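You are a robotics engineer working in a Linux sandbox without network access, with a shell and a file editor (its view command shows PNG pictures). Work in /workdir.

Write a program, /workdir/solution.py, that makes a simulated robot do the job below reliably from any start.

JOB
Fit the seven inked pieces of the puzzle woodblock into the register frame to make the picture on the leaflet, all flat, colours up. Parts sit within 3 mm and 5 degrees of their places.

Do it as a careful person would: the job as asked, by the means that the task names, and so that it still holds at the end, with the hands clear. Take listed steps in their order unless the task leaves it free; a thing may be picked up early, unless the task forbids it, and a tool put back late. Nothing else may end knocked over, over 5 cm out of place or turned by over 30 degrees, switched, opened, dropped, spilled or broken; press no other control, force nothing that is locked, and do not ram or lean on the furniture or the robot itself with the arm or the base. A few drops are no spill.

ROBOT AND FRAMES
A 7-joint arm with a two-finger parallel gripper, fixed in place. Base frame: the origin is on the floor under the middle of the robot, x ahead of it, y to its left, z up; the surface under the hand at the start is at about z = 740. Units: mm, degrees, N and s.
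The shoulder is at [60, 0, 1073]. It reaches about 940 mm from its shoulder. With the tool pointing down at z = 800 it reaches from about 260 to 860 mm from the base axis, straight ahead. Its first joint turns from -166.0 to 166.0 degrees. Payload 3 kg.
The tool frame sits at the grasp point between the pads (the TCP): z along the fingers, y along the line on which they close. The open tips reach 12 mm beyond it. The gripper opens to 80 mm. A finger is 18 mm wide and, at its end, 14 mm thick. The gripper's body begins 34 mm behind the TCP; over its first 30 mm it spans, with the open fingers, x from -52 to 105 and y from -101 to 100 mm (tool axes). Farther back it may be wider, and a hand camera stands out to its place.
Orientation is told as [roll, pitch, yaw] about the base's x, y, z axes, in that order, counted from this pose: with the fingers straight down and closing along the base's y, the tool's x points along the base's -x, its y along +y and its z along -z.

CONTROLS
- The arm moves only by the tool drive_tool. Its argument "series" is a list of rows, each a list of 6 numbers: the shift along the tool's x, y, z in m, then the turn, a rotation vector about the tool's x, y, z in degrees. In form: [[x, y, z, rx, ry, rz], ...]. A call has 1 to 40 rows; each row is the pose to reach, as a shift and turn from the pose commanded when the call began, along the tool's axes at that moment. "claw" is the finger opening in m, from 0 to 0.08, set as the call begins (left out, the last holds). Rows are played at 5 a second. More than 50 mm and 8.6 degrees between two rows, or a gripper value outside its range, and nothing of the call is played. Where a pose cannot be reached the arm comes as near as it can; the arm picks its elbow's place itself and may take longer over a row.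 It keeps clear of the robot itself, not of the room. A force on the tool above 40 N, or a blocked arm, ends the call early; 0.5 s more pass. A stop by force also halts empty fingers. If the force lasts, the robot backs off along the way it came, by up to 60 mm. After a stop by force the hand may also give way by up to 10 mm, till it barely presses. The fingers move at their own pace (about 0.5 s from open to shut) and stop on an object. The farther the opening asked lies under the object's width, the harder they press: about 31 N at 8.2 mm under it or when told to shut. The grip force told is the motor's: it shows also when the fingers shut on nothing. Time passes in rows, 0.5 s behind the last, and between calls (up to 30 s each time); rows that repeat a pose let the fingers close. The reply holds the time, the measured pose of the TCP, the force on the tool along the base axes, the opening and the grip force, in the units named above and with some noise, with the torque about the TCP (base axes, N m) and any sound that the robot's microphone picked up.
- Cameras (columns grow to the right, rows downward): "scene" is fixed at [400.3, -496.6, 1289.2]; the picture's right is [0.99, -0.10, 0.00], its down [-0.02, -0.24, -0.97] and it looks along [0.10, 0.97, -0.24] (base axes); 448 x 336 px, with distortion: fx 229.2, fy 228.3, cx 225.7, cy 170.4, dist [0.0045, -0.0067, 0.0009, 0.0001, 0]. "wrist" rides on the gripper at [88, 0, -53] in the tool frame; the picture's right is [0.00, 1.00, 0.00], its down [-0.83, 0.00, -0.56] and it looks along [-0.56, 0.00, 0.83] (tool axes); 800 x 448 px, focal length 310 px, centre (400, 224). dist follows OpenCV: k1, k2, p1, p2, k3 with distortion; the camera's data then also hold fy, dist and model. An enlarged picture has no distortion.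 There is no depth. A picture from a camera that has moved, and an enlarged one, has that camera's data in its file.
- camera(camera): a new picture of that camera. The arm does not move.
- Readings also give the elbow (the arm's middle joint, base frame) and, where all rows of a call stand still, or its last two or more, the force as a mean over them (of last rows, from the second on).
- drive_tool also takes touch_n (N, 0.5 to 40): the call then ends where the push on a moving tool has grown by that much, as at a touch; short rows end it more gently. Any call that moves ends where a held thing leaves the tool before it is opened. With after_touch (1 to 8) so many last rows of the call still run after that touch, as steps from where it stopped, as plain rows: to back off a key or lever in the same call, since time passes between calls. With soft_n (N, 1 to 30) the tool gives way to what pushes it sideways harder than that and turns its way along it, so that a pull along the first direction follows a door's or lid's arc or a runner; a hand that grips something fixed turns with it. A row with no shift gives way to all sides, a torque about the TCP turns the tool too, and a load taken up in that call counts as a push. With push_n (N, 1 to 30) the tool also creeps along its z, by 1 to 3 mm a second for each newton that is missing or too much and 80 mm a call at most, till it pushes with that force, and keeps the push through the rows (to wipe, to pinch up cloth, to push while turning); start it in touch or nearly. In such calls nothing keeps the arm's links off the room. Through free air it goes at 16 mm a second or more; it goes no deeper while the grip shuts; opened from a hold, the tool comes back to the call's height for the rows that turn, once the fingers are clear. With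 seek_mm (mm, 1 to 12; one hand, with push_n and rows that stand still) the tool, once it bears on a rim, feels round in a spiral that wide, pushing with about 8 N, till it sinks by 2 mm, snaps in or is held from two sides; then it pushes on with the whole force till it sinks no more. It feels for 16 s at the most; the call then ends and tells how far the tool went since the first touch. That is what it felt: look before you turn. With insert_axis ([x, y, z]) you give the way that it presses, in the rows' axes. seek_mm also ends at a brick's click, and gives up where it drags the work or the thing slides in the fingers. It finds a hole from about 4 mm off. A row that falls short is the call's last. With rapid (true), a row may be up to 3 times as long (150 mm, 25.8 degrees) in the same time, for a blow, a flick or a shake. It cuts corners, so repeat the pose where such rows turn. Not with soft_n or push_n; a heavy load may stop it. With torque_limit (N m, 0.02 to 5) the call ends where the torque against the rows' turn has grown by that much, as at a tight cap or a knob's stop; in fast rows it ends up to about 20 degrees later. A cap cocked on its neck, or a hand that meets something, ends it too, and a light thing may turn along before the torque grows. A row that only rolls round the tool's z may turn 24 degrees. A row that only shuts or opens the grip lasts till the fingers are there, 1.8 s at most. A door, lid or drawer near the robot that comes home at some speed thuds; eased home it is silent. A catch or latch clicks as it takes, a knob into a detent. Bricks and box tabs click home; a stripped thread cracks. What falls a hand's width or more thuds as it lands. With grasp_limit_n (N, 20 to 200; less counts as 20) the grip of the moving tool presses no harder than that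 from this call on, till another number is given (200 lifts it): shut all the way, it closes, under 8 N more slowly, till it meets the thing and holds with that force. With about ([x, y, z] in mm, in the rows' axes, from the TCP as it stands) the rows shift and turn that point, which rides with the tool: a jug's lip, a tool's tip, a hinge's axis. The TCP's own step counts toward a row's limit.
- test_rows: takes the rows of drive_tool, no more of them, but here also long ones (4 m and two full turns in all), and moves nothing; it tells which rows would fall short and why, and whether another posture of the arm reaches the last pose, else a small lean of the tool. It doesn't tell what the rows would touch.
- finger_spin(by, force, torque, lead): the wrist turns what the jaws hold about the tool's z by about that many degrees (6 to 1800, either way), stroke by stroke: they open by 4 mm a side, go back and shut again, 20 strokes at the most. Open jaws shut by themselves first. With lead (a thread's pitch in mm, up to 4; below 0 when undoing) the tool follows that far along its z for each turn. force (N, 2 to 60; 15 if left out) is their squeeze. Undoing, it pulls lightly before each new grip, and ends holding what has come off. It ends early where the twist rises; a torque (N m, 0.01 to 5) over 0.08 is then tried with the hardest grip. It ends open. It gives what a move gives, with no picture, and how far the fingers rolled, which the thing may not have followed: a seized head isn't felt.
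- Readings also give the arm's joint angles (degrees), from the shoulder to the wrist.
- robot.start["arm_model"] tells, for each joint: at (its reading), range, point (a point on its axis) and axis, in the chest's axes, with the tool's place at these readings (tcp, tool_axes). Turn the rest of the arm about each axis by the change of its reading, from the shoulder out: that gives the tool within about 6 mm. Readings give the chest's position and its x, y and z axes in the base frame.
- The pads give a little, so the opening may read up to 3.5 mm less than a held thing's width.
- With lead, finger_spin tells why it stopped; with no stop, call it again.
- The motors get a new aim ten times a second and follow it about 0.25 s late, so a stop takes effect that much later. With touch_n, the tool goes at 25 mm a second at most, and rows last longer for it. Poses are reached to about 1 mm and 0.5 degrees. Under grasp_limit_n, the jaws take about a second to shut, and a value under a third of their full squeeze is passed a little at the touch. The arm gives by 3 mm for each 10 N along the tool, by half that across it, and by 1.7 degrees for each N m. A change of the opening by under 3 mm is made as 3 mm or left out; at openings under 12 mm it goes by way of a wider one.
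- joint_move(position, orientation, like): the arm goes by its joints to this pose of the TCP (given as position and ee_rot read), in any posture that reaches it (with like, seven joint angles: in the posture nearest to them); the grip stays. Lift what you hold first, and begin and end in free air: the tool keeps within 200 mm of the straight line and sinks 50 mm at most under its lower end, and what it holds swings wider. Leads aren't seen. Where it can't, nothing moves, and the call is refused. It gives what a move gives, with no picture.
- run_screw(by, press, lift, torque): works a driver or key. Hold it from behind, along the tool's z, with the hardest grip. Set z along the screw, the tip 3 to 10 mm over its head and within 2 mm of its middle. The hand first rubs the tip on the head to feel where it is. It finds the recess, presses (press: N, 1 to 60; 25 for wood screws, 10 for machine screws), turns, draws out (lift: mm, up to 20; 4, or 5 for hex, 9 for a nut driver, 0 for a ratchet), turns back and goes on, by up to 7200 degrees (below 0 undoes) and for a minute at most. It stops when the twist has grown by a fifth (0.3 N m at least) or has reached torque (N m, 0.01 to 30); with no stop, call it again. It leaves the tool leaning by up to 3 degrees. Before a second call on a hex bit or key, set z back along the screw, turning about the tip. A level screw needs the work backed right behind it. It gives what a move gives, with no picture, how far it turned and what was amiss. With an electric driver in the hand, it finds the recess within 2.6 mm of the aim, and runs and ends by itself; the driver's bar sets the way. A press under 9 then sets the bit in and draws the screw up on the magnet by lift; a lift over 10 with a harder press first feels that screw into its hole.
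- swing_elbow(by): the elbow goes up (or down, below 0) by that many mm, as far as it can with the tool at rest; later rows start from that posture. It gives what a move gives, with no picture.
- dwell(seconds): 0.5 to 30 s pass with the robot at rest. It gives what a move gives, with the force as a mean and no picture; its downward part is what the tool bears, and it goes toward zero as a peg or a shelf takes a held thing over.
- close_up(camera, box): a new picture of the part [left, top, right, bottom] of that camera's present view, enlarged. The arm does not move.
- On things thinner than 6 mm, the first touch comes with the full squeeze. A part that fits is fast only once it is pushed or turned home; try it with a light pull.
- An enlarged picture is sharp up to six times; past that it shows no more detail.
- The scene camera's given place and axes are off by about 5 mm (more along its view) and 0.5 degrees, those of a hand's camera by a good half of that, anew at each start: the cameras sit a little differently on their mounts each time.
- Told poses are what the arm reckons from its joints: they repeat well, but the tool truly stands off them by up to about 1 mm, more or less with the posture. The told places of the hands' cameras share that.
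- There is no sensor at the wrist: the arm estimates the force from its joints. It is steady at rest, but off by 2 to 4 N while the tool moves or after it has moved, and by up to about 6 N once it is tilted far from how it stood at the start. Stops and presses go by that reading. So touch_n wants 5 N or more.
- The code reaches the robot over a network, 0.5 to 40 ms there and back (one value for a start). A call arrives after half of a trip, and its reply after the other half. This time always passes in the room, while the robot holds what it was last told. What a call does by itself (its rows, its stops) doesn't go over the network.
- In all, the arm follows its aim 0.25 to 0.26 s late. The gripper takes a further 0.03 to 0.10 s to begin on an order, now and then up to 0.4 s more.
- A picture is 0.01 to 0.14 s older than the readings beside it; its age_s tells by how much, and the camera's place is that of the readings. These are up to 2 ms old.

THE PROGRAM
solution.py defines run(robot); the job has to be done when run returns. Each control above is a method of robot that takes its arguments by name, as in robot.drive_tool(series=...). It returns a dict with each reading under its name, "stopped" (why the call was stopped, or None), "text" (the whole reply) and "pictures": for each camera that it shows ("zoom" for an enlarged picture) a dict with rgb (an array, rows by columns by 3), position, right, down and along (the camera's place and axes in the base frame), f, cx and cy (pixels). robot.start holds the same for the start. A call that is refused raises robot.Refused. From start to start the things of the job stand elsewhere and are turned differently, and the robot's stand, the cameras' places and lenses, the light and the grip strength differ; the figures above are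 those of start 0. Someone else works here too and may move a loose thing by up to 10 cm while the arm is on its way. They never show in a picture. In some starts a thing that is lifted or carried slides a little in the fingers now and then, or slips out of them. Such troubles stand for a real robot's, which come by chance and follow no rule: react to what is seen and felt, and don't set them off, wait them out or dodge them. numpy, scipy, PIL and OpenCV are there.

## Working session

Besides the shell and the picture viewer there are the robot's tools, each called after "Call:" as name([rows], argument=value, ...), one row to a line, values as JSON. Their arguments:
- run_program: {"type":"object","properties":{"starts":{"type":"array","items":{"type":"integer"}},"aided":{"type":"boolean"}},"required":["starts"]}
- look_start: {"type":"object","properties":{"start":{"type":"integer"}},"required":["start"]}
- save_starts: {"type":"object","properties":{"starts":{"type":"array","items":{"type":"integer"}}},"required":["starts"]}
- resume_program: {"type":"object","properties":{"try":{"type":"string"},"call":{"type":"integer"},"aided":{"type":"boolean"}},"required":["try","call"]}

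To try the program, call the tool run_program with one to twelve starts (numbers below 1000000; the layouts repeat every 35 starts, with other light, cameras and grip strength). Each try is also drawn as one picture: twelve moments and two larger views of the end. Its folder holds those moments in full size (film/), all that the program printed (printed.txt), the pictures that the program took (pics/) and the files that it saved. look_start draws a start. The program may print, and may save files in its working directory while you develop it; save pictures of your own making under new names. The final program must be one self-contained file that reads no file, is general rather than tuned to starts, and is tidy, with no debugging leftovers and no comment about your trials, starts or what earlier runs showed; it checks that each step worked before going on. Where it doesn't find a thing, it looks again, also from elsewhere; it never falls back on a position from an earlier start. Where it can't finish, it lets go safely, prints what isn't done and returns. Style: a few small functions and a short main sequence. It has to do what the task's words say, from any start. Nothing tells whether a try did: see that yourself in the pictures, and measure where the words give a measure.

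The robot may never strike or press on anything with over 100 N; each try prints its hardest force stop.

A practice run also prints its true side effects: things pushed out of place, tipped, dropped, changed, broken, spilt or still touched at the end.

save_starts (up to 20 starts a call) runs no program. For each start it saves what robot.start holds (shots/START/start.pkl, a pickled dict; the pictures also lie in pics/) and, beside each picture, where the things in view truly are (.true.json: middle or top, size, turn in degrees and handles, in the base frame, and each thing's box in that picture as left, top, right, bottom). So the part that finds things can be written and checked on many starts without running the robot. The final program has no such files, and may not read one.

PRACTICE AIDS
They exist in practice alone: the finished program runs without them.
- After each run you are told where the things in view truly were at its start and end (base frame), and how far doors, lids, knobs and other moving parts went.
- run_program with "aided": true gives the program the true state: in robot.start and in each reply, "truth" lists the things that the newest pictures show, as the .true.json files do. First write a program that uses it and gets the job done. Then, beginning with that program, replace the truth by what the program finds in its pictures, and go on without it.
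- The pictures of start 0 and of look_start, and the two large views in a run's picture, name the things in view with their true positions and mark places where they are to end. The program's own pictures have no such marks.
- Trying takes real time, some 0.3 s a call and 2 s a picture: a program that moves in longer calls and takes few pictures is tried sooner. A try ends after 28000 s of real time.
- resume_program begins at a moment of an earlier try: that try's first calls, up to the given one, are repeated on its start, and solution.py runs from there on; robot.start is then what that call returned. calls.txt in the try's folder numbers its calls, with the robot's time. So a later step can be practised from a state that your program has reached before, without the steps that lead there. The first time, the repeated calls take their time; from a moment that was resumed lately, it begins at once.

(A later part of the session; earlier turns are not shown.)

```bash
cd /workdir && sed -n 480,900p main.py
```

```text
    return pose, share


def search(views, face, cells, height):
    """Rough poses of a piece whose face lies level somewhere on a grid: the likeliest, if any."""
    scores = likeness(top_views(views, cells, height), face.colour)
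    contrast, x, y, yaw = match(scores, cells, face.outline, 7, range(0, 360, 6))
    log("   search", face.colour, height, float(contrast), x, y, yaw)
    return [pose_at(x, y, height, yaw) @ face.offset] if contrast > 0.25 else []


def evidence(views, piece, cells, plain):
    """From -1 to 1, how much each cell of each picture speaks for a piece's bare wood and for its ink.

    Hues are compared, which shade doesn't change. Wood counts only where the table is plain.
    """
    layers = top_views(views, cells, TABLE)
    colours = np.array([piece.front.colour, BARE, GREY, *(ink for ink, *_ in PUZZLE.values())])
    seen, known = (lab[..., 1:] / (lab[..., :1] + 16) for lab in (layers, colours))
    kinds = np.linalg.norm(seen[..., None, :] - known, axis=-1).argmin(-1)
    wood = np.select([kinds == 1, kinds == 0], [plain, -0.5], -1)
    ink = np.select([kinds == 0, kinds == 1], [1, -0.2], -1)
    return gaussian_filter(np.stack([wood, ink], 1) * np.isfinite(layers[:, None, ..., 0]), (0, 0, 0.8, 0.8))


def search_body(views, piece, cells, plain):
    """The pose, any way up, at which a piece best covers wood and ink in several pictures, and how fully."""
    def scores(turns, places, count):
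        points, normals = np.einsum("nij,pkj->knpi", turns.as_matrix(), piece.skin[:count])
        inked, total, area = np.int8(piece.skin[:count, 1, 2] > 0), 0, 0
        for view, layer in zip(views, layers):
            rays = points + (places - view.eye)[:, None]
            weights = np.maximum(-(rays * normals).sum(-1), 0) / np.linalg.norm(rays, axis=-1) ** 3
            spots = view.eye[:2] + rays[..., :2] * (TABLE - view.eye[2]) / rays[..., 2:]
            index = np.clip(np.round((spots - cells[0, 0]) / cell).astype(int), 0, len(cells) - 1)
            total += (weights * layer[inked, index[..., 1], index[..., 0]]).sum(1)
            area += weights.sum(1)
        return total - 0.3 * area, total / area

    def ground(turns):
        return TABLE - (turns.as_matrix()[:, 2] @ piece.corners.T).min(1)

    random = np.random.default_rng(0)
    layers, cell = evidence(views, piece, cells, plain), cells[0, 1, 0] - cells[0, 0, 0]
    votes = gaussian_filter(np.maximum(layers, 0).sum(1).mean(0) ** 2, 8 / cell).ravel() ** 3 + 1e-9
    turns = Rotation.from_euler("ZXZ", random.uniform(0, 1, (6000, 3)) * [360, 180, 360], degrees=True)
    places = np.c_[random.choice(cells.reshape(-1, 2), 6000, p=votes / votes.sum()), ground(turns)]
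    turns = Rotation.concatenate([turns, Rotation.from_matrix(piece.pose[:3, :3])])
    places = np.vstack([places, piece.pose[:3, 3]])
    marks = scores(turns, places, 150)[0]
    for spread in np.geomspace(10, 0.3, 36):
        kept = np.argsort(-marks)[:int(3 + spread ** 2)].repeat(10)
        steps = random.normal(0, spread, (len(kept), 6)) * (np.arange(len(kept)) % 10 > 0)[:, None]
        turns = Rotation.from_rotvec(1.2 * steps[:, 3:], degrees=True) * turns[kept]
        places = places[kept] + steps[:, :3] / 2
        places[:, 2] = np.clip(places[:, 2], ground(turns), ground(turns) + 35)
        marks, shares = scores(turns, places, int(100 + 700 / spread))
        marks[marks < marks.reshape(-1, 10).max(1).repeat(10)] = -np.inf
    best = marks.argmax()
    log("   body", piece.name, float(shares[best]), places[best])
    return pose_at(*places[best], *turns[best].as_euler("ZYX", degrees=True)), shares[best]


def find_ticks(view, frame, reach):
    """The register ticks on the rails, as (number, pixel) for each that shows."""
    cell, ticks = 0.15, []
    patch = grid((0, 0), 9, cell)[:, 47:-47]
    line = np.exp(-(patch[..., 0] / 0.35) ** 2) * np.clip((7.3 - abs(patch[..., 1])) / 0.6, 0, 1)
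    for number, tick in enumerate(TICKS):
        cells = grid(tick, 9 + reach, cell)
        red = view.colours(frame, cells)[..., 0]
        if np.isnan(red).mean() > 0.5:
            continue
        red = np.nan_to_num(red, nan=np.nanmedian(red))
        darkness = cv2.morphologyEx(red, cv2.MORPH_BLACKHAT, np.ones((1, 15)))
        scores = cv2.matchTemplate(darkness, line.astype(np.float32), cv2.TM_CCOEFF_NORMED)
        row, column = np.unravel_index(scores.argmax(), scores.shape)
        if scores.max() > 0.65:
            middle = cells[row + line.shape[0] // 2, column + line.shape[1] // 2]
            ticks.append((number, view.project(apply(frame, middle))))
    return ticks


def calibrate(sightings, frame):
    """The frame's pose and the camera's error on its mount, from (view, ticks) pairs."""
    def costs(unknown):
        misses = []
        for view, ticks in sightings:
            view.mount = pose_at(*unknown[4:])
            per_mm = view.focal / np.linalg.norm(frame[:3, 3] - view.eye)
            misses += [(view.project(apply(frame @ pose_at(*unknown[:4]), TICKS[number])) - pixel) / per_mm
                       for number, pixel in ticks]
        return np.r_[np.ravel(misses) / 0.2, unknown / [20, 20, 0.4, 10, 3, 3, 3, 0.3, 0.3, 0.3]]

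    result = least_squares(costs, np.zeros(10), loss="soft_l1", f_scale=2)
    log("calibrate", result.x, "rms", float(np.std(result.fun[:-10]) * 0.2), float(abs(result.fun[:-10]).max() * 0.2))
    return frame @ pose_at(*result.x[:4]), pose_at(*result.x[4:])


def lettering(view, frame):
    """How much dark print there is where the word FOOT belongs."""
    red = view.colours(frame, grid((0, -73.5), 20, 0.4)[33:-33])[..., 0]
    return np.mean(red < 0.65 * np.nanmedian(red))


def find_leaflet(views, frame):
    """The pose of the leaflet's lower front edge, its y axis pointing behind it, or None."""
    cells = grid((0, 260), 380, 2.5)
    layers = top_views(views, apply(frame, cells)[..., :2], TABLE + 2)
    scores = (likeness(layers, PAPER) - likeness(layers, GREY)) * (cells[..., 1] > PLATE[1])
    contrast, x, y, yaw = match(scores, cells, rectangle(210, 5) + [0, 5], rectangle(224, 11) - [0, 1],
                                np.arange(-45, 45, 1.5))
    log("leaflet", float(contrast), x, y, yaw)
    return frame @ pose_at(x, y, TABLE - frame[2, 3], yaw) if contrast > 0.45 else None


# ---------------------------------------------------------------- moving

def wrist_of(aim):
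    """Where the arm's last two links meet."""
    up = pose_at(*aim)[:3, 2]
    outward = np.r_[heading(bearing(aim[:3] + 207 * up)), 0]
    outward -= up * (outward @ up)
    return aim[:3] + 207 * up - 88 * outward / np.linalg.norm(outward)


def span(aim):
    return np.linalg.norm(wrist_of(aim) - SHOULDER)


def twist(aim):
    """How far the last joint is off the middle of its travel; a lean to the side turns it too."""
    turn = aim[3] - bearing(aim)
    return turn - 45 - 60 * np.sin(np.radians(turn)) * np.sin(np.radians(aim[4]))


def in_reach(aim, nearest=190):
    """Whether the arm gets there; its last few mm are kept for a hand that has to lean as well."""
    return nearest < span(aim) < 706 + max(abs(aim[4]), 8) / 4 and abs(twist(aim)) < 165


def clearance(aim, leaflet, load=()):
    """The room between the leaflet's stand and the hand, its load and the forearm."""
    hand, wrist = pose_at(*aim), wrist_of(aim)
    length = np.linalg.norm(wrist - SHOULDER)
    line = (wrist - SHOULDER) / length
    up = np.array([0, 0, 1]) - line * line[2]
    along = (327 ** 2 - 393 ** 2 + length ** 2) / (2 * length)
    elbow = SHOULDER + line * along + up / np.linalg.norm(up) * np.sqrt(max(327 ** 2 - along ** 2, 0))
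    corners = apply(hand, [*HAND_CORNERS, *load])
    links = np.vstack([apply(hand, [(0, 0, 140), (0, 0, 207)]), np.linspace(wrist, elbow, 9)])
    x, y, z = apply(np.linalg.inv(leaflet), np.vstack([corners, links])).T
    room = np.max([abs(x) - 210, 0.45 * z - 0.89 * y, y - 193, z - 265], 0)
    return min(room[:len(corners)].min(), room[len(corners):].min() - 65)


class Arm:
    """Moves the hand to aims and takes pictures with the wrist camera."""

    def __init__(self, robot):
        self.robot = robot
        self.reply = robot.start
        self.aim = aim_of(self.pose())
        self.mount = np.eye(4)

    def pose(self):
        return pose_at(*self.reply["position"], *self.reply["ee_rot"][::-1])

    def error(self):
        """How far the hand stands off its aim."""
        error = numbers_of(self.pose()) - self.aim
        return np.r_[error[:3], wrap(error[3:])]

    def rows(self, aims):
        origin = np.linalg.inv(pose_at(*self.aim))
        return [(np.r_[HAND_TO_TOOL @ step[:3, 3] / 1000,
                       HAND_TO_TOOL @ Rotation.from_matrix(step[:3, :3]).as_rotvec(degrees=True)]).tolist()
                for step in (origin @ pose_at(*aim) for aim in aims)]

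    def can_pass(self, *goals):
        """Whether the joints can take the hand through some goals."""
        aims = [aim for a, b in zip((self.aim, *goals), goals) for aim in np.linspace(a, b, 7)[1:]]
        try:
            reply = self.robot.test_rows(series=self.rows(aims))
            log("   test", reply["text"])
            return "would fall short" not in reply
        except self.robot.Refused:
            return False

    def play(self, aims, **options):
        """Run one row for each aim; False if the arm was stopped or fell short."""
        self.reply = self.robot.drive_tool(series=self.rows(aims), **options)
        self.aim = np.array(aims[-1], float)
        error = self.error()
        arrived = not self.reply["stopped"] and abs(error[:3]).max() < 6 and abs(error[3:]).max() < 3
        if not arrived:
            log("  NOT ARRIVED", self.aim, error, self.reply["stopped"], self.reply["ft_force"], "J", self.reply["joint angles"])
        if not arrived or abs(error[:3]).max() > 1.8:
            self.aim = aim_of(self.pose())
        return arrived

    def move(self, *goals, step=40.0, **options):
        """Go straight from goal to goal, by so many mm a row; False if that didn't work."""
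        aims = [self.aim]
        for goal in goals:
            way = goal - aims[-1]
            count = max(np.linalg.norm(way[:3]) / step, abs(way[3:]).sum() / 8)
            aims += list(np.linspace(aims[-1], goal, int(count) + 2)[1:])
        aims = aims[1:] + aims[-1:]
        return all(self.play(aims[i:i + 40], **options) for i in range(0, len(aims), 40))

    def raise_elbow(self):
        """Bring the elbow back over the hand if it has wandered to a side."""
        if abs((self.reply["elbow"] - SHOULDER)[:2] @ heading(bearing(self.aim) + 90)) > 70:
            log("  ELBOW", self.reply["elbow"], self.aim)
            try:
                self.reply = self.robot.swing_elbow(by=400)
            except self.robot.Refused as refusal:
                log("  refused", refusal)
                return
            log("  elbow now", self.reply["elbow"], self.error())

    def settle(self, goal, within):
        """Get as near to a goal as asked; a dying wobble frees the joints from their friction."""
        wobble = np.array([1.5, 1.5, 1.0, 1.0, 0.6, 0.6])
        self.move(goal)
        for attempt in range(12):
            error = self.error()
            if np.hypot(*error[:2]) + 0.6 * abs(error[3:]).max() < within * (1 + attempt / 8) and abs(error[2]) < 0.6:
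                log("   settled", attempt, error)
                return True
            self.aim += 0.6 * error
            self.play([goal + wobble * size for size in (1, -0.8, 0.6, -0.45, 0.3, -0.2, 0.1, 0, 0)])
        log("   unsettled", self.error())
        return abs(self.error()).max() < 1.5

    def grip(self, opening):
        self.play([self.aim], claw=float(np.clip(opening, 0, 80)) / 1000)
        return self.reply["grip_width"]

    def look(self, points=None):
        """A picture; with points, enlarged to the part that shows them."""
        if points is None:
            picture = self.robot.camera(camera="wrist")["pictures"]["wrist"]
        else:
            seen = apply(np.linalg.inv(self.pose() @ CAMERA @ self.mount), points)
            pixels = np.clip((400, 224) + 310.5 * seen[:, :2] / np.maximum(seen[:, 2:], 1), 0, (800, 448))
            half = np.array([25, 14]) * np.clip(np.ceil(max((np.ptp(pixels, axis=0) + 36) / (50, 28))), 3, 16)
            middle = np.clip(np.round((pixels.min(0) + pixels.max(0)) / 2), half, (800, 448) - half)
            box = np.r_[middle - half, middle + half].astype(int).tolist()
            picture = self.robot.close_up(camera="wrist", box=box)["pictures"]["zoom"]
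        return View(picture, self.pose(), self.reply["grip_width"], self.mount)


def station(angle, radius=430, height=1130):
    """An aim high over everything, looking out along a bearing."""
    return np.array([*SHOULDER[:2] + radius * heading(angle), height, angle, 8, 0])


def aim_looking_at(point, yaw, above):
    """The upright aim that has a point in the middle of the picture, from so far above it."""
    back = (above + 53) * 0.682 - 88
    return aim_of(pose_at(*point[:2] - back * heading(yaw), point[2] + above, yaw))


# ---------------------------------------------------------------- the job

class Job:
    def __init__(self, robot):
        self.arm = Arm(robot)
        self.pieces = [Piece(name) for name in PUZZLE]
        self.frame = self.leaflet = self.area = None

    # ---- getting about

    def safe(self, aim):
        return in_reach(aim) and clearance(aim, self.leaflet) > 10 and wrist_of(aim)[2] > TABLE + 90

    def skyline(self, but=None):
        """The height of the highest piece."""
        return max([SEATED] + [piece.top() for piece in self.pieces if piece is not but and piece.pose is not None])

    def route(self, start, goal, load, over):
        """Aims that take the hand and its load to a goal, over a height and round the leaflet, or None."""
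        lowest = min(apply(pose_at(0, 0, 0, *aim[3:]), [(0, 0, -30), *HAND_BOTTOM, *load])[:, 2].min()
                     for aim in np.linspace(start, goal, 12))
        margin = min(8, clearance(start, self.leaflet, load) - 1)
        for up, back, inward in product((5, 60, 130, 200, 300), (0, 40, 80, 130), (0, 60, 140)):
            above = [raised(aim, max(over - lowest + up - aim[2], 0)) for aim in (start, goal)]
            aside = [aim - np.r_[back * self.leaflet[:2, 1] + inward * heading(bearing(aim)) * (span(aim) > 600),
                                 0, 0, 0, 0] for aim in above]
            way = [above[0], *arc(*aside), above[1], goal]
            steps = [aim for a, b in zip(way, way[1:]) for aim in np.linspace(a, b, 16)]
            if (back == 0 or all(map(in_reach, aside))) and all(
                    span(aim) < max(708, span(start), span(goal)) + 1 and clearance(aim, self.leaflet, load) > margin
                    for aim in steps):
                return way
        log("  no way to", goal)
        return None

    def travel(self, goal, piece=None, hold=None):
        """Go to a goal, slowly if with a piece in the hand; False if that didn't work."""
        self.arm.raise_elbow()
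        load = () if piece is None else apply(np.linalg.inv(hold), piece.corners)
        way = self.route(self.arm.aim, goal, load, self.skyline(but=piece))
        arrived = way is not None and self.arm.move(*way[:-2], step=40 if piece is None else 20)
        arrived = arrived and self.arm.move(*way[-2:], step=15)
        self.arm.raise_elbow()
        return arrived

    def sweep_to(self, goal):
        """Swing to a station, above the height of the leaflet."""
        start = self.arm.aim
        above = np.r_[start[:2], max(start[2], goal[2] - 40), start[3:]]
        return self.arm.move(above, *arc(station(bearing(start), height=goal[2]), goal)[1:])

    # ---- finding things

    def survey(self, radius=430, height=1130):
        """Pictures of the whole table."""
        angles = sorted((-70, -42, -14, 14, 42, 70), reverse=bearing(self.arm.aim) > 0)
        views = []
        for angle in angles:
            self.sweep_to(station(angle, radius, height))
            views.append(self.arm.look())
        return views

    def find_frame(self, views):
        """The frame's pose, proved by its ticks and turned by its lettering, or None."""
        cells = grid((450, 0), 900, 4)
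        layers = top_views(views, cells, RAIL - 5)
        scores = likeness(layers, WOOD) - likeness(layers, GREY)
        for _ in range(3):
            contrast, x, y, yaw = match(scores, cells, rectangle(*PLATE) * 1.02, 16, range(0, 180, 3))
            log("frame", float(contrast), x, y, yaw)
            frame = pose_at(x, y, RAIL, yaw)
            self.sweep_to(station(bearing((x, y))))
            view = self.arm.look(apply(frame, rectangle(*PLATE)))
            ticks = find_ticks(view, frame, 14)
            if len(ticks) >= 3:
                frame = calibrate([(view, ticks)], frame)[0]
                log("lettering", lettering(view, frame), lettering(view, frame @ pose_at(yaw=180)))
                return max(frame, frame @ pose_at(yaw=180), key=lambda pose: lettering(view, pose))
            scores[np.linalg.norm(cells - (x, y), axis=-1) < 60] = 0
        return None

    def measure_frame(self):
        """Look at the frame from all round: this fixes both the frame and the camera's mount."""
        sightings = []
        for turn in (0, -80, 90, 170):
            aim = aim_looking_at(self.frame[:3, 3], bearing(self.frame[:3, 3]) + turn, 125)
            if self.safe(aim) and in_reach(aim, 230) and self.travel(aim):
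                view = self.arm.look(apply(self.frame, TICKS * 1.15))
                sightings.append((view, find_ticks(view, self.frame, 9)))
        if sum(len(ticks) >= 3 for _, ticks in sightings) < 2:
            raise Trouble("the frame can't be measured")
        self.frame = calibrate(sightings, self.frame)[0]
        self.frame, self.arm.mount = calibrate([(view, find_ticks(view, self.frame, 3)) for view, _ in sightings], self.frame)

    def spot_pieces(self, views, pieces):
        """Rough poses from a survey; the leaflet's own pictures of the pieces don't count."""
        for view in views:
            view.mount = self.arm.mount
            view.hide(apply(self.leaflet, [(x, y, z) for x in (-212, 212) for y, z in ((0, 0), (135, 265))]))
        for piece in pieces:
            piece.pose = next(iter(search(views, piece.front, grid(self.frame[:2, 3], 690, 3), LYING)), None)

    def prepare(self):
        for radius, height in ((430, 1130), (340, 1200), (540, 1100)):
            views = self.survey(radius, height)
            self.frame = self.find_frame(views)
            self.leaflet = None if self.frame is None else find_leaflet(views, self.frame)
            if self.leaflet is not None:
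                break
        else:
            raise Trouble("the frame and its leaflet weren't found")
        self.measure_frame()
        self.spot_pieces(views, self.pieces)
        known = [piece.rim() for piece in self.pieces if piece.pose is not None]
        self.area = hull(np.vstack([apply(self.frame, rectangle(*PLATE)), *known]))
        log("FRAME", numbers_of(self.frame), "LEAFLET", numbers_of(self.leaflet))

    def recognise(self, views, piece, cells):
        """Find a piece on a grid; True if it shows. Unless it lies flat on the table, that takes two pictures."""
        heights = (LYING, SEATED, SEATED + 12, SEATED + THICK) if len(views) > 1 else (LYING,)
        level = (search(views, face, cells, height) for face, height in product((piece.front, piece.back), heights))
        best = 0.72
        piece.seen = False
        for guess in chain([piece.pose], chain.from_iterable(level)):
            pose, share = fit_resting(views, piece, guess)
            height = piece.lowest(pose) - TABLE
            lying = abs(pose[2, 2]) > 0.9999 and abs(height) < 2
            if share > best and height > -4 and (lying or len(piece.sights(views, pose)) > 1):
                best, piece.pose, piece.seen = share, pose, True
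            if best > 0.88:
                break
        return piece.seen

    def recognise_tumbled(self, views, piece, cells):
        """Find a piece that leans or stands on a side; True if it shows."""
        plain = (distance(cells, self.area) < 100) & (distance(cells, apply(self.frame, rectangle(*PLATE))) > 10)
        rough, cover = search_body(views, piece, cells, plain)
        pose, share = fit_resting(views, piece, rough)
        sharp = share > 0.72 and len(piece.sights(views, pose)) > 1
        piece.seen = sharp or cover > 0.5
        if piece.seen:
            piece.pose = pose if sharp else rough
        return piece.seen

    def views_of(self, spot, points=None):
        """Pictures of a spot from one side after another; with points, enlarged to show them."""
        for above, turn in product((125, 200, 280), (0, 110, 180, -70, 55)):
            aim = aim_looking_at(spot, bearing(spot) + turn, above)
            if self.safe(aim) and in_reach(aim, 245) and self.travel(aim):
                self.arm.grip(80)
                yield self.arm.look(points)

    def inspect_pocket(self):
        """Measure the pieces in the pocket, from two sides to tell their height."""
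        spot = self.frame[:3, 3]
        views = list(islice(self.views_of(spot, apply(self.frame, rectangle(*RAILS))), 2))
```

```bash
cd /workdir && sed -n 900,1300p main.py
```

```text
        views = list(islice(self.views_of(spot, apply(self.frame, rectangle(*RAILS))), 2))
        for piece in filter(self.in_pocket, self.pieces):
            self.recognise(views, piece, grid(spot, 130, 1.6))

    def inspect(self, piece):
        """Look where a piece was, from all round if need be, and note the others there; True if it shows."""
        if self.in_pocket(piece):
            self.inspect_pocket()
            if piece.seen:
                return True
        spot = np.r_[piece.pose[:2, 3], max(piece.top(), LYING)]
        cells, pictures = grid(spot, 160, 1.6), self.views_of(spot)
        views = list(islice(pictures, 1))
        if views and not self.recognise(views, piece, cells):
            views += islice(pictures, 4)
            self.recognise(views, piece, cells) or self.recognise_tumbled(views, piece, cells)
        for other in self.pieces:
            if views and other is not piece and other.pose is not None and not self.in_pocket(other):
                self.recognise(views[:1], other, cells)
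        return bool(views) and piece.seen

    def locate(self, piece):
        """Find a piece where it was, or else anywhere on the table."""
        last = piece.pose
        if last is not None and self.inspect(piece):
            return True
        for radius, height in ((430, 1130), (540, 1100)):
            self.spot_pieces(self.survey(radius, height), [piece])
            if piece.pose is not None and self.inspect(piece):
                return True
        piece.pose = last
        return False

    # ---- places in the frame

    def place_of(self, piece, x=0.0, y=0.0, up=0.0):
        return self.frame @ pose_at(piece.home[0] + x, piece.home[1] + y, SEATED - RAIL + up)

    def offset(self, piece):
        return numbers_of(np.linalg.inv(self.place_of(piece)) @ piece.pose)

    def stray(self, piece):
        """How far a piece is off its place, at its worst corner and seen from above."""
        return np.linalg.norm((piece.rim() - apply(self.place_of(piece), piece.outline))[:, :2], axis=1).max()

    def in_pocket(self, piece):
        return piece.pose is not None and self.stray(piece) < 14 and piece.pose[2, 2] > 0.8 and piece.pose[2, 3] < SEATED + 12

    def flat(self, piece):
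        return piece.seen and self.in_pocket(piece) and abs(piece.rim()[:, 2] - SEATED).max() < 1.5

    def seated(self, piece):
        return self.flat(piece) and np.hypot(*self.offset(piece)[:2]) < 2.5 and abs(self.offset(piece)[3]) < 3.8

    def gap(self, piece, points, height):
        """How near points come to the other pieces, and to the parts of the frame above a height."""
        gaps = [distance(points, other.footprint()).min(-1) for other in self.pieces
                if other is not piece and other.pose is not None and other.top() > height - 1]
        local = apply(np.linalg.inv(self.frame), points)
        if height < RAIL + 1:
            outer = rectangle(*RAILS if height > FLOOR - 3 else PLATE)
            gaps.append(np.maximum(distance(local, outer), -distance(local, rectangle(*POCKET))).min(-1))
        return np.min([np.full(points.shape[:-2], 99.0), *gaps], 0)

    # ---- picking up

    def has_room(self, piece, hand, opening):
        """Whether the hand has room at a pose, with its fingers round a piece."""
        fingers, body = apply(hand, finger_points(opening, (-TIP, 3, 18))), apply(hand, HAND_BOTTOM)
        if sunk(hand) > 0.5 or not self.safe(aim_of(hand)):
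            return False
        parts = [(part[part[:, 2] < self.skyline(but=piece) + margin], margin) for part, margin in ((fingers, 2.5), (body, 8))]
        return all(self.gap(piece, part, part[:, 2].min() - margin + 2.5) > margin for part, margin in parts if len(part))

    def can_take(self, piece, pose, hold, width):
        """Whether the hand can come in to a hold on a piece at a pose."""
        return all(self.has_room(piece, pose @ hold @ pose_at(z=back), opening_for(width)) for back in (0, 18))

    def grip_options(self, piece, pose):
        """The ways to take a piece at a pose and set it in its place, as (hold, width); the best first."""
        options = []
        for (rank, (x, y, direction, width)), flip in product(enumerate(piece.grips), (-90, 90)) if pose[2, 2] > 0.8 else ():
            hold = pose_at(x, y, TIP - piece.bite, direction + flip)
            take, give = aim_of(pose @ hold), aim_of(self.place_of(piece) @ hold)
            if self.safe(give) and self.can_take(piece, pose, hold, width):
                strain = sum(max(abs(twist(aim)) - 135, 0) / 12 for aim in (take, give))
                options.append((2 * rank + strain + 10 * piece.failures(hold), len(options), hold, width))
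        return [option[2:] for option in sorted(options)]

    def take(self, piece, hold, width):
        """Close the fingers on a piece, after a last look at it; True if they have it."""
        arm = self.arm
        if self.travel(aim_of(piece.pose @ hold @ pose_at(z=45))):
            arm.grip(opening_for(width))
            if abs(piece.pose[2, 2]) > 0.8:
                pose, share = fit([arm.look(apply(piece.pose, piece.corners))], piece, piece.pose, LEVEL)
                if share < 0.7 or np.linalg.norm(pose[:3, 3] - piece.pose[:3, 3]) > 4:
                    log("  moved?", share)
                    piece.failed_holds.append((hold, 0.35))
                    return False
                piece.pose = pose
            goal = piece.pose @ hold
            arm.settle(aim_of(goal @ pose_at(z=TIP + 7 + apply(np.linalg.inv(hold), piece.corners)[:, 2].max())), 0.8)
            held = arm.move(aim_of(goal), step=4, touch_n=7) and -9 < arm.grip(0) - width < 5
            log("  take", piece.name, held, arm.reply["grip_width"], width, arm.reply["finger_force"], arm.error())
            if held:
                return True
            self.let_go(opening_for(width))
        piece.failed_holds.append((hold, 1))
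        return False

    def let_go(self, opening):
        self.arm.grip(opening)
        self.arm.move(aim_of(pose_at(*self.arm.aim) @ pose_at(z=35)), step=15)

    def holding(self):
        return self.arm.reply["grip_width"] > 12 and self.arm.reply["finger_force"] > 8

    def set_down(self, piece, hold, pose):
        """Carry a held piece to a pose, or else back, and let go; if it has slipped out, note where."""
        arm = self.arm
        for pose in (pose, piece.pose):
            if not self.holding() or self.travel(raised(aim_of(pose @ hold), 12), piece, hold):
                break
            piece.failed_holds.append((hold, 0.5))
        if self.holding():
            arm.move(np.r_[arm.aim[:2], (pose @ hold)[2, 3], arm.aim[3:]], step=3, touch_n=7)
        piece.pose = arm.pose() @ np.linalg.inv(hold)
        if not self.holding():
            log("  LOST", piece.name, arm.pose()[:3, 3], arm.reply["time_s"])
            piece.pose = pose_at(*piece.pose[:2, 3]) @ piece.grounded(piece.pose)
        self.let_go(arm.reply["grip_width"] + 14)

    # ---- pieces that can't be taken as they lie

    def is_free(self, piece, points, room):
        """Whether points lie over the part of the table that the job takes up, with room round them."""
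        return (distance(points, self.area).max() < 25 and self.gap(piece, points, TABLE) > room
                and distance(apply(np.linalg.inv(self.frame), points), rectangle(*PLATE)).min() > room
                and distance(apply(np.linalg.inv(self.leaflet), points), LEAFLET).min() > room + 5)

    def free_spots(self, piece, resting, room):
        """Poses on free parts of the table for a piece that rests in a given way, the nearest first."""
        here, angles = apply(piece.pose, (0, 0, -THICK / 2))[:2], sorted(range(-160, 181, 20), key=abs)
        for length, angle in [(0, 0), *product((40, 65, 95, 130, 170, 220, 270, 330), angles)]:
            middle = here + length * heading(bearing(here) + 180 + angle)
            for yaw in (0, 45, -45, 90, -90) if 330 < np.linalg.norm(middle - SHOULDER[:2]) < 760 else ():
                spot = pose_at(*middle, yaw=yaw) @ resting
                if self.is_free(piece, apply(spot, piece.sides[::3]), room):
                    yield spot

    def at_ease(self, piece, pose, hold, width):
        """Whether a hold on a piece at a pose leaves the arm room and travel to turn it."""
        aim = aim_of(pose @ hold)
        return 270 < span(aim) < 670 and abs(twist(aim)) < 140 and self.can_take(piece, pose, hold, width)

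    def turn_plans(self, piece, resting):
        """Quarter turns toward ink up that have a free spot to end at, as (hold, width, spot)."""
        turns = ((hold, width, after) for hold, width, after in piece.turns(resting) if piece.failures(hold) < 1
                 and (abs(after[2, 2]) > 0.8 or piece.turns(piece.grounded(righted(after)))))
        for hold, width, after in islice(turns, 8):
            spots = chain(self.free_spots(piece, after, 45), self.free_spots(piece, after, 15))
            for spot in islice((spot for spot in spots if self.at_ease(piece, spot, hold, width)), 4):
                yield hold, width, spot

    def topple_plan(self, piece, pose):
        """Where the shut fingers start and end a push that lays a standing piece on its back, or None."""
        points, away = apply(pose, piece.sides), -pose[:3, 2] * [1, 1, 0]
        if abs(pose[2, 2]) > 0.3 or not self.is_free(piece, points + away * (points[:, 2:] - TABLE), 8):
            return None
        height = points[abs((points - pose[:3, 3]) @ np.cross(away, (0, 0, 1))) < 10, 2].max() - 8 - TABLE
        for flip in (0, 180):
            start, end = (pose_at(*(pose[:3, 3] + away * by)[:2], TABLE + up + TIP, np.degrees(np.arctan2(away[1], away[0])) + flip)
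                          for by, up in ((-14, height), (24, np.hypot(height, THICK) + 3)))
            if self.has_room(piece, start, 0) and self.has_room(piece, end, 0):
                return aim_of(start), aim_of(end)
        return None

    def fetch_plans(self, piece, resting, turns):
        """Holds, leaning if need be, and spots where the next step is possible, as (hold, width, spot)."""
        def helps(spot):
            return abs(apply(spot - piece.pose, piece.corners)).max() > 5 and (
                any(self.at_ease(piece, spot, *turn[:2]) for turn in turns) if turns
                else self.grip_options(piece, spot) or self.topple_plan(piece, spot))

        spots = list(islice(filter(helps, self.free_spots(piece, resting, 10)), 60))
        spots.sort(key=lambda spot: not self.can_slide(piece, spot))
        for hold, width in piece.holds(piece.pose):
            if piece.failures(hold) < 1 and self.can_take(piece, piece.pose, hold, width):
                for spot in islice((spot for spot in spots if self.can_take(piece, spot, hold, width)), 4):
                    yield hold, width, spot

    def can_slide(self, piece, spot):
        """Whether a piece has a straight and free way over the table to a pose."""
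        if not np.allclose(piece.pose[:3, :3], spot[:3, :3], atol=0.02) or abs(piece.pose[2, 3] - spot[2, 3]) > 1.5:
            return False
        edge, shift = apply(piece.pose, piece.edge[::3]), spot[:3, 3] - piece.pose[:3, 3]
        path = edge + np.linspace(0, 1, 2 + int(np.linalg.norm(shift) / 6))[:, None, None] * shift
        return self.gap(piece, path, TABLE).min() > min(self.gap(piece, edge, TABLE) - 0.7, 6)

    def push(self, start, end, force):
        """Come down to an aim with the fingers shut, push toward another, and withdraw."""
        arm = self.arm
        if self.travel(raised(start, 25)):
            arm.grip(0)
            if arm.move(start, step=4, touch_n=6):
                arm.move(end, step=np.clip(np.linalg.norm(end - start) / 12, 1.2, 3), touch_n=force)
                log("  pushed", numbers_of(arm.pose()) - end)
                arm.move(start, step=4)
            arm.move(raised(arm.aim, 25))

    def rearrange(self, piece):
        """Turn a piece over, or bring it to a better spot; False if there is no way to."""
        resting = piece.grounded(righted(piece.pose))
        turns = list(self.turn_plans(piece, resting))
        push = not turns and self.topple_plan(piece, piece.pose)
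        if push:
            log("  topple", piece.name, *push)
            self.push(*push, 8)
            return True
        plans = chain((turn for turn in turns if self.at_ease(piece, piece.pose, *turn[:2])),
                      self.fetch_plans(piece, resting, turns))
        for hold, width, spot in islice(plans, 40):
            take, give = aim_of(piece.pose @ hold), aim_of(spot @ hold)
            if self.arm.can_pass(raised(take, 60), take, raised(give, 40), give, aim_of(spot @ hold @ pose_at(z=35))):
                self.shift(piece, hold, width, spot)
                return True
        return False

    def shift(self, piece, hold, width, spot):
        """Take a piece and slide it to a spot, or carry it there."""
        log("  fetch", piece.name, "up", float(piece.pose[2, 2]), "->", float(spot[2, 2]), aim_of(piece.pose @ hold), "->", aim_of(spot @ hold), width)
        if self.take(piece, hold, width):
            way = np.linspace(self.arm.aim, aim_of(spot @ hold), 10)[1:]
            if self.can_slide(piece, spot) and all(self.has_room(piece, pose_at(*aim), width) for aim in way):
                self.arm.move(raised(self.arm.aim, 1.5), raised(way[-1], 1.5), step=12)
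                piece.pose = self.arm.pose() @ np.linalg.inv(hold)
                self.let_go(width + 14)
            else:
                self.set_down(piece, hold, spot)

    # ---- setting in

    def measure_hold(self, piece, hold):
        """The hand's pose in the axes of the piece that it holds, as the camera sees it, or None."""
        guess = self.arm.pose() @ np.linalg.inv(hold)
        view = self.arm.look(apply(guess, piece.outline))
        pose, share = fit([view], piece, guess, HELD, (6, 3, 1.5, 0.7, 0.3), hold)
        return np.linalg.inv(pose) @ view.hand if share > 0.65 else None

    def measure_neighbours(self, piece, hold):
        """Look past a held piece at those in the pocket."""
        view = self.arm.look()
        held = view.hand @ np.linalg.inv(hold)
        view.hide(np.vstack([apply(held @ pose_at(z=z), piece.outline * 1.04) for z in (0, -THICK)]))
        for other in self.pieces:
            if other is not piece and self.flat(other):
                pose, share = fit([view], other, other.pose, SET, (1.5, 0.7, 0.3))
                if share > 0.75:
                    other.pose = pose

    def best_shift(self, piece, within, wanted, height):
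        """The least shift off its place that gives a piece the wanted room at a height."""
        best = np.zeros(2)
        for half, cell in ((within, within / 6), (within / 6, 0.1)):
            shifts = grid(best, half, cell).reshape(-1, 2)
            gaps = self.gap(piece, apply(self.place_of(piece), piece.edge[::2] + shifts[:, None]), height)
            index = np.argmax(np.minimum(gaps, wanted) - 0.1 * np.linalg.norm(shifts, axis=1))
            best = shifts[index]
        log("  shift", height, best, gaps[index])
        return best

    def drop_height(self, piece, hold, width):
        """How far over the pocket's floor a piece is when the fingers are just clear of all else."""
        fingers = apply(self.place_of(piece) @ hold, np.vstack([finger_points(width), finger_points(width + 7)]))
        under = SEATED if self.gap(piece, fingers, SEATED - 3) < 1 else RAIL
        return max(under + 0.6 - fingers[:, 2].min(), 0.0)

    def lower(self, goal):
        """Go down gently; False if something is in the way."""
        arrived = self.arm.move(goal, step=1.2, touch_n=9)
        log("   lower", numbers_of(self.arm.pose()) - goal, self.arm.reply["ft_force"])
        return arrived

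    def insert(self, piece, hold, width):
        """Lift a held piece, set it into its place and let go; False if it is still held or was lost.

        It enters beside its place, clear of its neighbours, and moves over before it meets the rails.
        There it keeps off the walls, which don't give way as its neighbours do.
        """
        arm = self.arm

        def aim(shift, up):
            return aim_of(self.place_of(piece, *shift, up) @ hold)

        if not (arm.move(raised(arm.aim, 28), step=10) and self.travel(aim((0, 0), THICK + 7), piece, hold)):
            return False
        walls = (piece.outline + piece.home) / POCKET
        rest = 0.7 * ((walls.min(0) < -0.99) * 1 - (walls.max(0) > 0.99))
        for attempt in range(4):
            hold = self.measure_hold(piece, hold) if self.holding() else None
            if hold is None or tilt(hold) > 12 or self.drop_height(piece, hold, width) > 11:
                return False
            log("  hold", numbers_of(hold))
            self.measure_neighbours(piece, hold)
            entry = self.best_shift(piece, 7, 2 + attempt / 2, SEATED - 3)
            if piece.name == "sun":
                rest = self.best_shift(piece, 2, 0.4, RAIL - 3)
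            drop = self.drop_height(piece, hold, width)
            arm.settle(aim(entry, THICK + 3), 0.3)
            if self.lower(aim(entry, THICK - 6)):
                arm.move(aim(rest, THICK - 8), step=1.2)
                arm.aim[:2] += 0.7 * np.clip(arm.error()[:2], -0.8, 0.8)
                if self.lower(aim(rest, drop)) or self.holding() and arm.pose()[2, 3] < aim(rest, 3)[2]:
                    piece.pose = self.place_of(piece)
                    self.let_go(width + 6)
                    return True
                pushed = apply(np.linalg.inv(pose_at(*aim(rest, 0))) @ arm.pose(), (0, 0, 0))
                rest = rest + np.clip(hold[:2, :3] @ pushed, -0.6, 0.6)
            arm.move(raised(arm.aim, 12), aim((0, 0), THICK + 7), step=8)
        return False

    def push_home(self, piece):
        """Push a piece in the pocket toward its place with the shut fingers; False if no push would help."""
        place, pushes = self.place_of(piece), []
        lying = apply(np.linalg.inv(place) @ piece.pose, piece.edge)[:, :2]
        for direction, flip in product(range(0, 360, 6), (0, 180)):
            def extent(edge, half):
                return (edge @ heading(direction))[abs(edge @ heading(direction + 90)) < half].max(initial=0)

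            start, end = (place @ pose_at(*heading(direction) * (reach + 9), TIP - 8, direction + flip)
                          for reach in (extent(lying, 17) + 3, extent(piece.edge, 14) - 0.3))
            gain = extent(lying, 14) - extent(piece.edge, 14)
            slant = extent(piece.edge, 14) - extent(piece.edge, 4)
            fingers = np.vstack([apply(hand, finger_points(0)) for hand in (start, end)])
            if gain > 0.7 and slant < 2.5 and self.safe(aim_of(start)) and self.gap(piece, fingers, SEATED - 8) > 1:
                strain = abs(twist(aim_of(start))) / 1000
                pushes.append((gain - 0.5 * slant - strain, direction, aim_of(start), aim_of(end)))
        if not pushes:
            return False
        gain, direction, start, end = max(pushes, key=lambda push: push[0])
        log("  push", piece.name, direction, gain)
        self.push(start, end, 8)
        return True

    def ease_in(self, piece):
        """Help down a piece that hangs in its place: a push from the side and a press on its high end."""
        if not self.in_pocket(piece):
            return False
        self.push_home(piece)
        inner = apply(piece.pose, piece.front.inner * 0.7)
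        x, y, z = inner[inner[:, 2].argmax()]
        start = aim_of(pose_at(x, y, z + TIP + 5, bearing((x, y))))
        log("  press", piece.name, start)
        self.push(start, np.r_[x, y, SEATED + TIP - 6, start[3:]], 15)
        return True

    def tidy(self):
        """Push home what has strayed in the pocket, so that there is room for the rest."""
        for piece in self.pieces:
            for _ in range(3):
                if not (self.flat(piece) and self.stray(piece) > 1.4 and self.push_home(piece) and self.inspect(piece)):
                    break
                log("  after push", piece.name, self.offset(piece))

    def fit_in(self, piece):
        """Work on one piece until it is seen flat in the pocket."""
        for _ in range(14):
            if not self.locate(piece):
                return
            log("LOCATED", piece.name, numbers_of(piece.pose), "offset", self.offset(piece), "J", self.arm.reply["joint angles"], "t", self.arm.reply["time_s"])
            if self.flat(piece):
                return
            options = self.grip_options(piece, piece.pose)
            if options:
                hold, width = options[0]
                if self.take(piece, hold, width) and not self.insert(piece, hold, width):
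                    self.set_down(piece, hold, piece.pose)
            elif not (self.rearrange(piece) or self.ease_in(piece)):
                return


def run(robot):
    job = Job(robot)
    try:
        job.prepare()
        for _ in range(2):
            for piece in job.pieces:
                if not job.flat(piece):
                    job.fit_in(piece)
                job.tidy()
    except (Trouble, robot.Refused) as trouble:
        print("Stopped:", trouble)
    for piece in job.pieces:
        if piece.pose is not None:
            log("END", piece.name, job.seated(piece), job.offset(piece))
    undone = [piece.name for piece in job.pieces if not job.seated(piece)]
    print("Not in place: " + ", ".join(undone) if undone else "All seven pieces are in place.")
```

```bash
cd /workdir && for f in dev/ed.py dev/mk.sh dev/show.sh dev/ev.sh dev/t3.py dev/t4.py dev/tools.py dev/exp_flip.py; do echo "=== $f"; cat $f; done; ls runs/024_start10 runs/024_start14
```

```text
=== dev/ed.py
s=open('/workdir/main.py').read()
def sub(old,new):
    global s
    assert s.count(old)==1, (s.count(old),old)
    s=s.replace(old,new)
def between(a,b,new):
    global s
    i=s.index(a); j=s.index(b,i); s=s[:i]+new+s[j:]
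def save(): open('/workdir/main.py','w').write(s)
=== dev/mk.sh
#!/bin/sh
# builds solution.py from main.py, with an optional experiment appended
cd /workdir
if [ -n "$1" ]; then cat main.py dev/$1.py > solution.py; else cp main.py solution.py; fi
=== dev/show.sh
#!/bin/sh
# condensed log of a run
grep -av "^   fit\|^   search\|settled\|tilted\|ELBOW\|elbow now\|  shift\|   lower" /workdir/runs/$1/log.txt | sed 's/stopped in row/row/g; s/; the commanded pose.*//; s/the force on the tool changed by as much as was asked/TOUCH/g; s/chest axes.*//; s/the held thing left the tool/SLIP/; s/NOT ARRIVED/NA/; s/the force on the tool passed its limit at/FORCE/; s/(the readings.*//; s/offset \[[^]]*\]//; s/\(\.[0-9]\)[0-9]*/\1/g; s/-\?0\.0\b/0/g; s/,//g' | cut -c1-${2:-130}
=== dev/ev.sh
#!/bin/sh
# events of all runs with this number
for d in /workdir/runs/$1_start*; do echo "== $(basename $d) pushes $(grep -ac '^  push ' $d/log.txt) $(grep -a 'END sun' $d/log.txt | cut -d, -f4)"
grep -a "fetch\|LOST\|NOT ARR\|no way\|unsettled\|moved?\|False\|turn\|press\|topple" $d/log.txt | sed 's/stopped in row/row/g; s/; the commanded pose.*//; s/the force on the tool changed by as much as was asked/TOUCH/g; s/chest axes.*//; s/the held thing left the tool/SLIP/; s/NOT ARRIVED/NA/' | cut -c1-${2:-130}; done
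=== dev/t3.py
import sys; sys.path.insert(0,'/workdir/dev')
from t2 import *
for n in PUZZLE:
    p=Piece(n); pose=p.grounded(BACK)
    t=time.time(); T=p.turns(pose); print(n,len(T),round(time.time()-t,1))
    for hold,w,after in T[:3]:
        print('   ',numbers_of(hold)[:3].round(),round(w),aim_of(pose@hold)[[2,4]].round(),aim_of(after@hold)[[2,4]].round(),'up',after[2,2].round(2),'drop',(apply(after,p.corners)[:,2].min()-TABLE).round(),'h',(apply(after,p.corners)[:,2].max()-TABLE).round())
    if T:
        hold,w,after=T[0]; a=pose@hold; b=after@hold
        ang=90*np.sign(aim_of(b)[4]-aim_of(a)[4]); st=p.grounded(a@pose_at(pitch=ang)@np.linalg.inv(hold))
        T=p.turns(st); print('  then',len(T))
        for hold,w,after in T[:2]:
            print('   ',numbers_of(hold)[:3].round(),round(w),aim_of(st@hold)[[2,4]].round(),aim_of(after@hold)[[2,4]].round(),'up',after[2,2].round(2),'drop',(apply(after,p.corners)[:,2].min()-TABLE).round())
=== dev/t4.py
# offline: number of planner steps to bring flipped / standing pieces ink up, over logged layouts
import sys; sys.path.insert(0,'/workdir/dev')
from tools import *
import time
main.log=lambda *a:None
class R:
    start=dict(position=[77,379,1041],ee_rot=[0,0,0])
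    Refused=KeyError
    def test_rows(self,series): return {"text":""}
def job_of(s):
    for g in sorted(glob.glob(f'/workdir/runs/*_start{s}/log.txt'),reverse=True):
        L=open(g).read().split('\n'); first={}
        for l in L:
            if l.startswith(('LOCATED','EXP located')):
                first.setdefault(l.split()[2 if l[0]=='E' else 1],pose_at(*eval(re.findall(r'\[.*?\]',l)[0])))
        if len(first)==7: break
    else: return None
    a,b=[eval(x) for x in re.findall(r'\[.*?\]',[l for l in L if l.startswith('FRAME')][-1])]
    j=Job(R()); j.frame=pose_at(*a); j.leaflet=pose_at(*b)
    for p in j.pieces: p.pose=first[p.name]
    j.area=hull(np.vstack([apply(j.frame,rectangle(*PLATE)),*[p.rim() for p in j.pieces]]))
    def shift(piece,hold,width,spot):
        steps.append('%d'%round(spot[2,2])); m=apply(spot,(0,0,-THICK/2)); piece.pose=pose_at(*m[:2])@piece.grounded(righted(spot))
    j.shift=shift
    j.push=lambda *a: steps.append('topple')
    return j
steps=[]
if __name__=='__main__':
  for s in map(int,sys.argv[2:]):
    j=job_of(s)
    if j is None: continue
    out=[]; t=time.time()
    for p in j.pieces:
        steps.clear()
        if sys.argv[1]=='flip': p.pose=p.pose@BACK
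        while not j.grip_options(p,p.pose):
            if len(steps)>5 or not j.rearrange(p): steps.append('FAIL'); break
        out.append(p.name[:4]+':'+','.join(steps))
        p.pose=j.place_of(p)
    print(s,*out,round(time.time()-t),flush=True)
=== dev/tools.py
import sys,json,pickle,glob; sys.path.insert(0,'/workdir')
import main
from main import *
from PIL import Image
np.set_printoptions(suppress=True,linewidth=200)
def load_pic(path):
    d=json.load(open(path.replace('.png','.json'))); d['rgb']=np.array(Image.open(path).convert('RGB')); return d
def view_of(path,mount,opening=80):
    p=load_pic(path)
    told=np.eye(4); told[:3]=np.column_stack([p[k] for k in ("right","down","along","position")])
    return View(p,told@np.linalg.inv(CAMERA),opening,mount)
import re,os
def mount_of(run):
    L=[l for l in open(f'/workdir/runs/{run}/log.txt') if l.startswith('calibrate')][-1]
    return pose_at(*eval(re.findall(r'\[.*?\]',L)[0])[4:])
def pic_path(run,n): return glob.glob(f'/workdir/runs/{run}/pics/{n:03d}_*.png')[0]
def views_at(run,ns,opening=80):
    m=mount_of(run); return [view_of(pic_path(run,n),m,opening) for n in ns]
def crops(views,point,out,half=90,zoom=3,piece=None,pose=None):
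    tiles=[]
    for v in views:
        u=v.project(np.array(point,float)); im=np.nan_to_num(v.rgb).astype(np.uint8)
        M=np.float32([[zoom,0,(half-u[0])*zoom],[0,zoom,(half-u[1])*zoom]])
        t=cv2.warpAffine(im,M,(2*half*zoom,2*half*zoom),flags=cv2.INTER_CUBIC)
        if piece is not None:
            for f,c in ((piece.front,(255,0,0)),(piece.back,(0,0,255))):
                p=(v.project(apply(pose@f.offset,f.outline))-u+half)*zoom
                cv2.polylines(t,[np.int32(p*16)],True,c,1,cv2.LINE_AA,4)
        tiles.append(t)
    Image.fromarray(np.hstack(tiles)).save(out)
def pics_between(run,t0,t1):
    T=[(float(l.split()[1]),l.split()[3]) for l in open(f'/workdir/runs/{run}/calls.txt') if 'camera' in l or 'close_up' in l]
    P=sorted((p for p in glob.glob(f'/workdir/runs/{run}/pics/*.png') if not os.path.basename(p).startswith('000')),key=lambda p:int(os.path.basename(p).split('_')[0]))
    return [(t,p) for (t,k),p in zip(T,P) if t0<=t<=t1]
def views_in(run,t0,t1,opening=80):
    m=mount_of(run); return [view_of(p,m,opening) for t,p in pics_between(run,t0,t1)]
=== dev/exp_flip.py


def reverse_turns(self, pose):
    found = []
    for (hold, width), angle in product(self.holds(pose) if pose[2, 2] > -0.3 else (), (90, -90, 75, -75, 60, -60)):
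        after = self.grounded(pose @ hold @ pose_at(pitch=angle) @ np.linalg.inv(hold))
        if after[2, 2] < -0.8 or pose[2, 2] > 0.3 and abs(after[2, 2]) < 0.3 and self.stands(after):
            drop = max(sunk(after @ hold), 0)
            if tilt(after @ hold) < 53 and drop < 10 and sunk(pose @ hold) < 0.5:
                cost = drop + (after[2, 3] - TABLE) / 10 + (90 - abs(angle)) / 3 + len(found) / 100
                found.append((cost, len(found), hold, width, pose_at(z=drop) @ after))
    return [turn[2:] for turn in sorted(found)]


def run(robot):
    job = Job(robot)
    job.prepare()
    for piece in job.pieces:
        turns = Piece.turns
        Piece.turns = reverse_turns
        topple, job.topple_plan = job.topple_plan, lambda *a: None
        options, job.grip_options = job.grip_options, lambda *a: []
        for _ in range(5):
            if not job.locate(piece):
                break
            log("EXP located", piece.name, "up", float(piece.pose[2, 2]), numbers_of(piece.pose), job.arm.reply["time_s"])
            if piece.pose[2, 2] < -0.9 or not job.rearrange(piece):
                break
        Piece.turns, job.topple_plan, job.grip_options = turns, topple, options
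        log("EXP done", piece.name)
        piece.failed_holds = []
        if piece.pose is not None:
            job.fit_in(piece)
            job.tidy()
    print([piece.name for piece in job.pieces if not job.seated(piece)])
runs/024_start10:
calls.txt
film.png
log.txt
printed.txt
solution.py

runs/024_start14:
calls.txt
film.png
log.txt
printed.txt
solution.py
```

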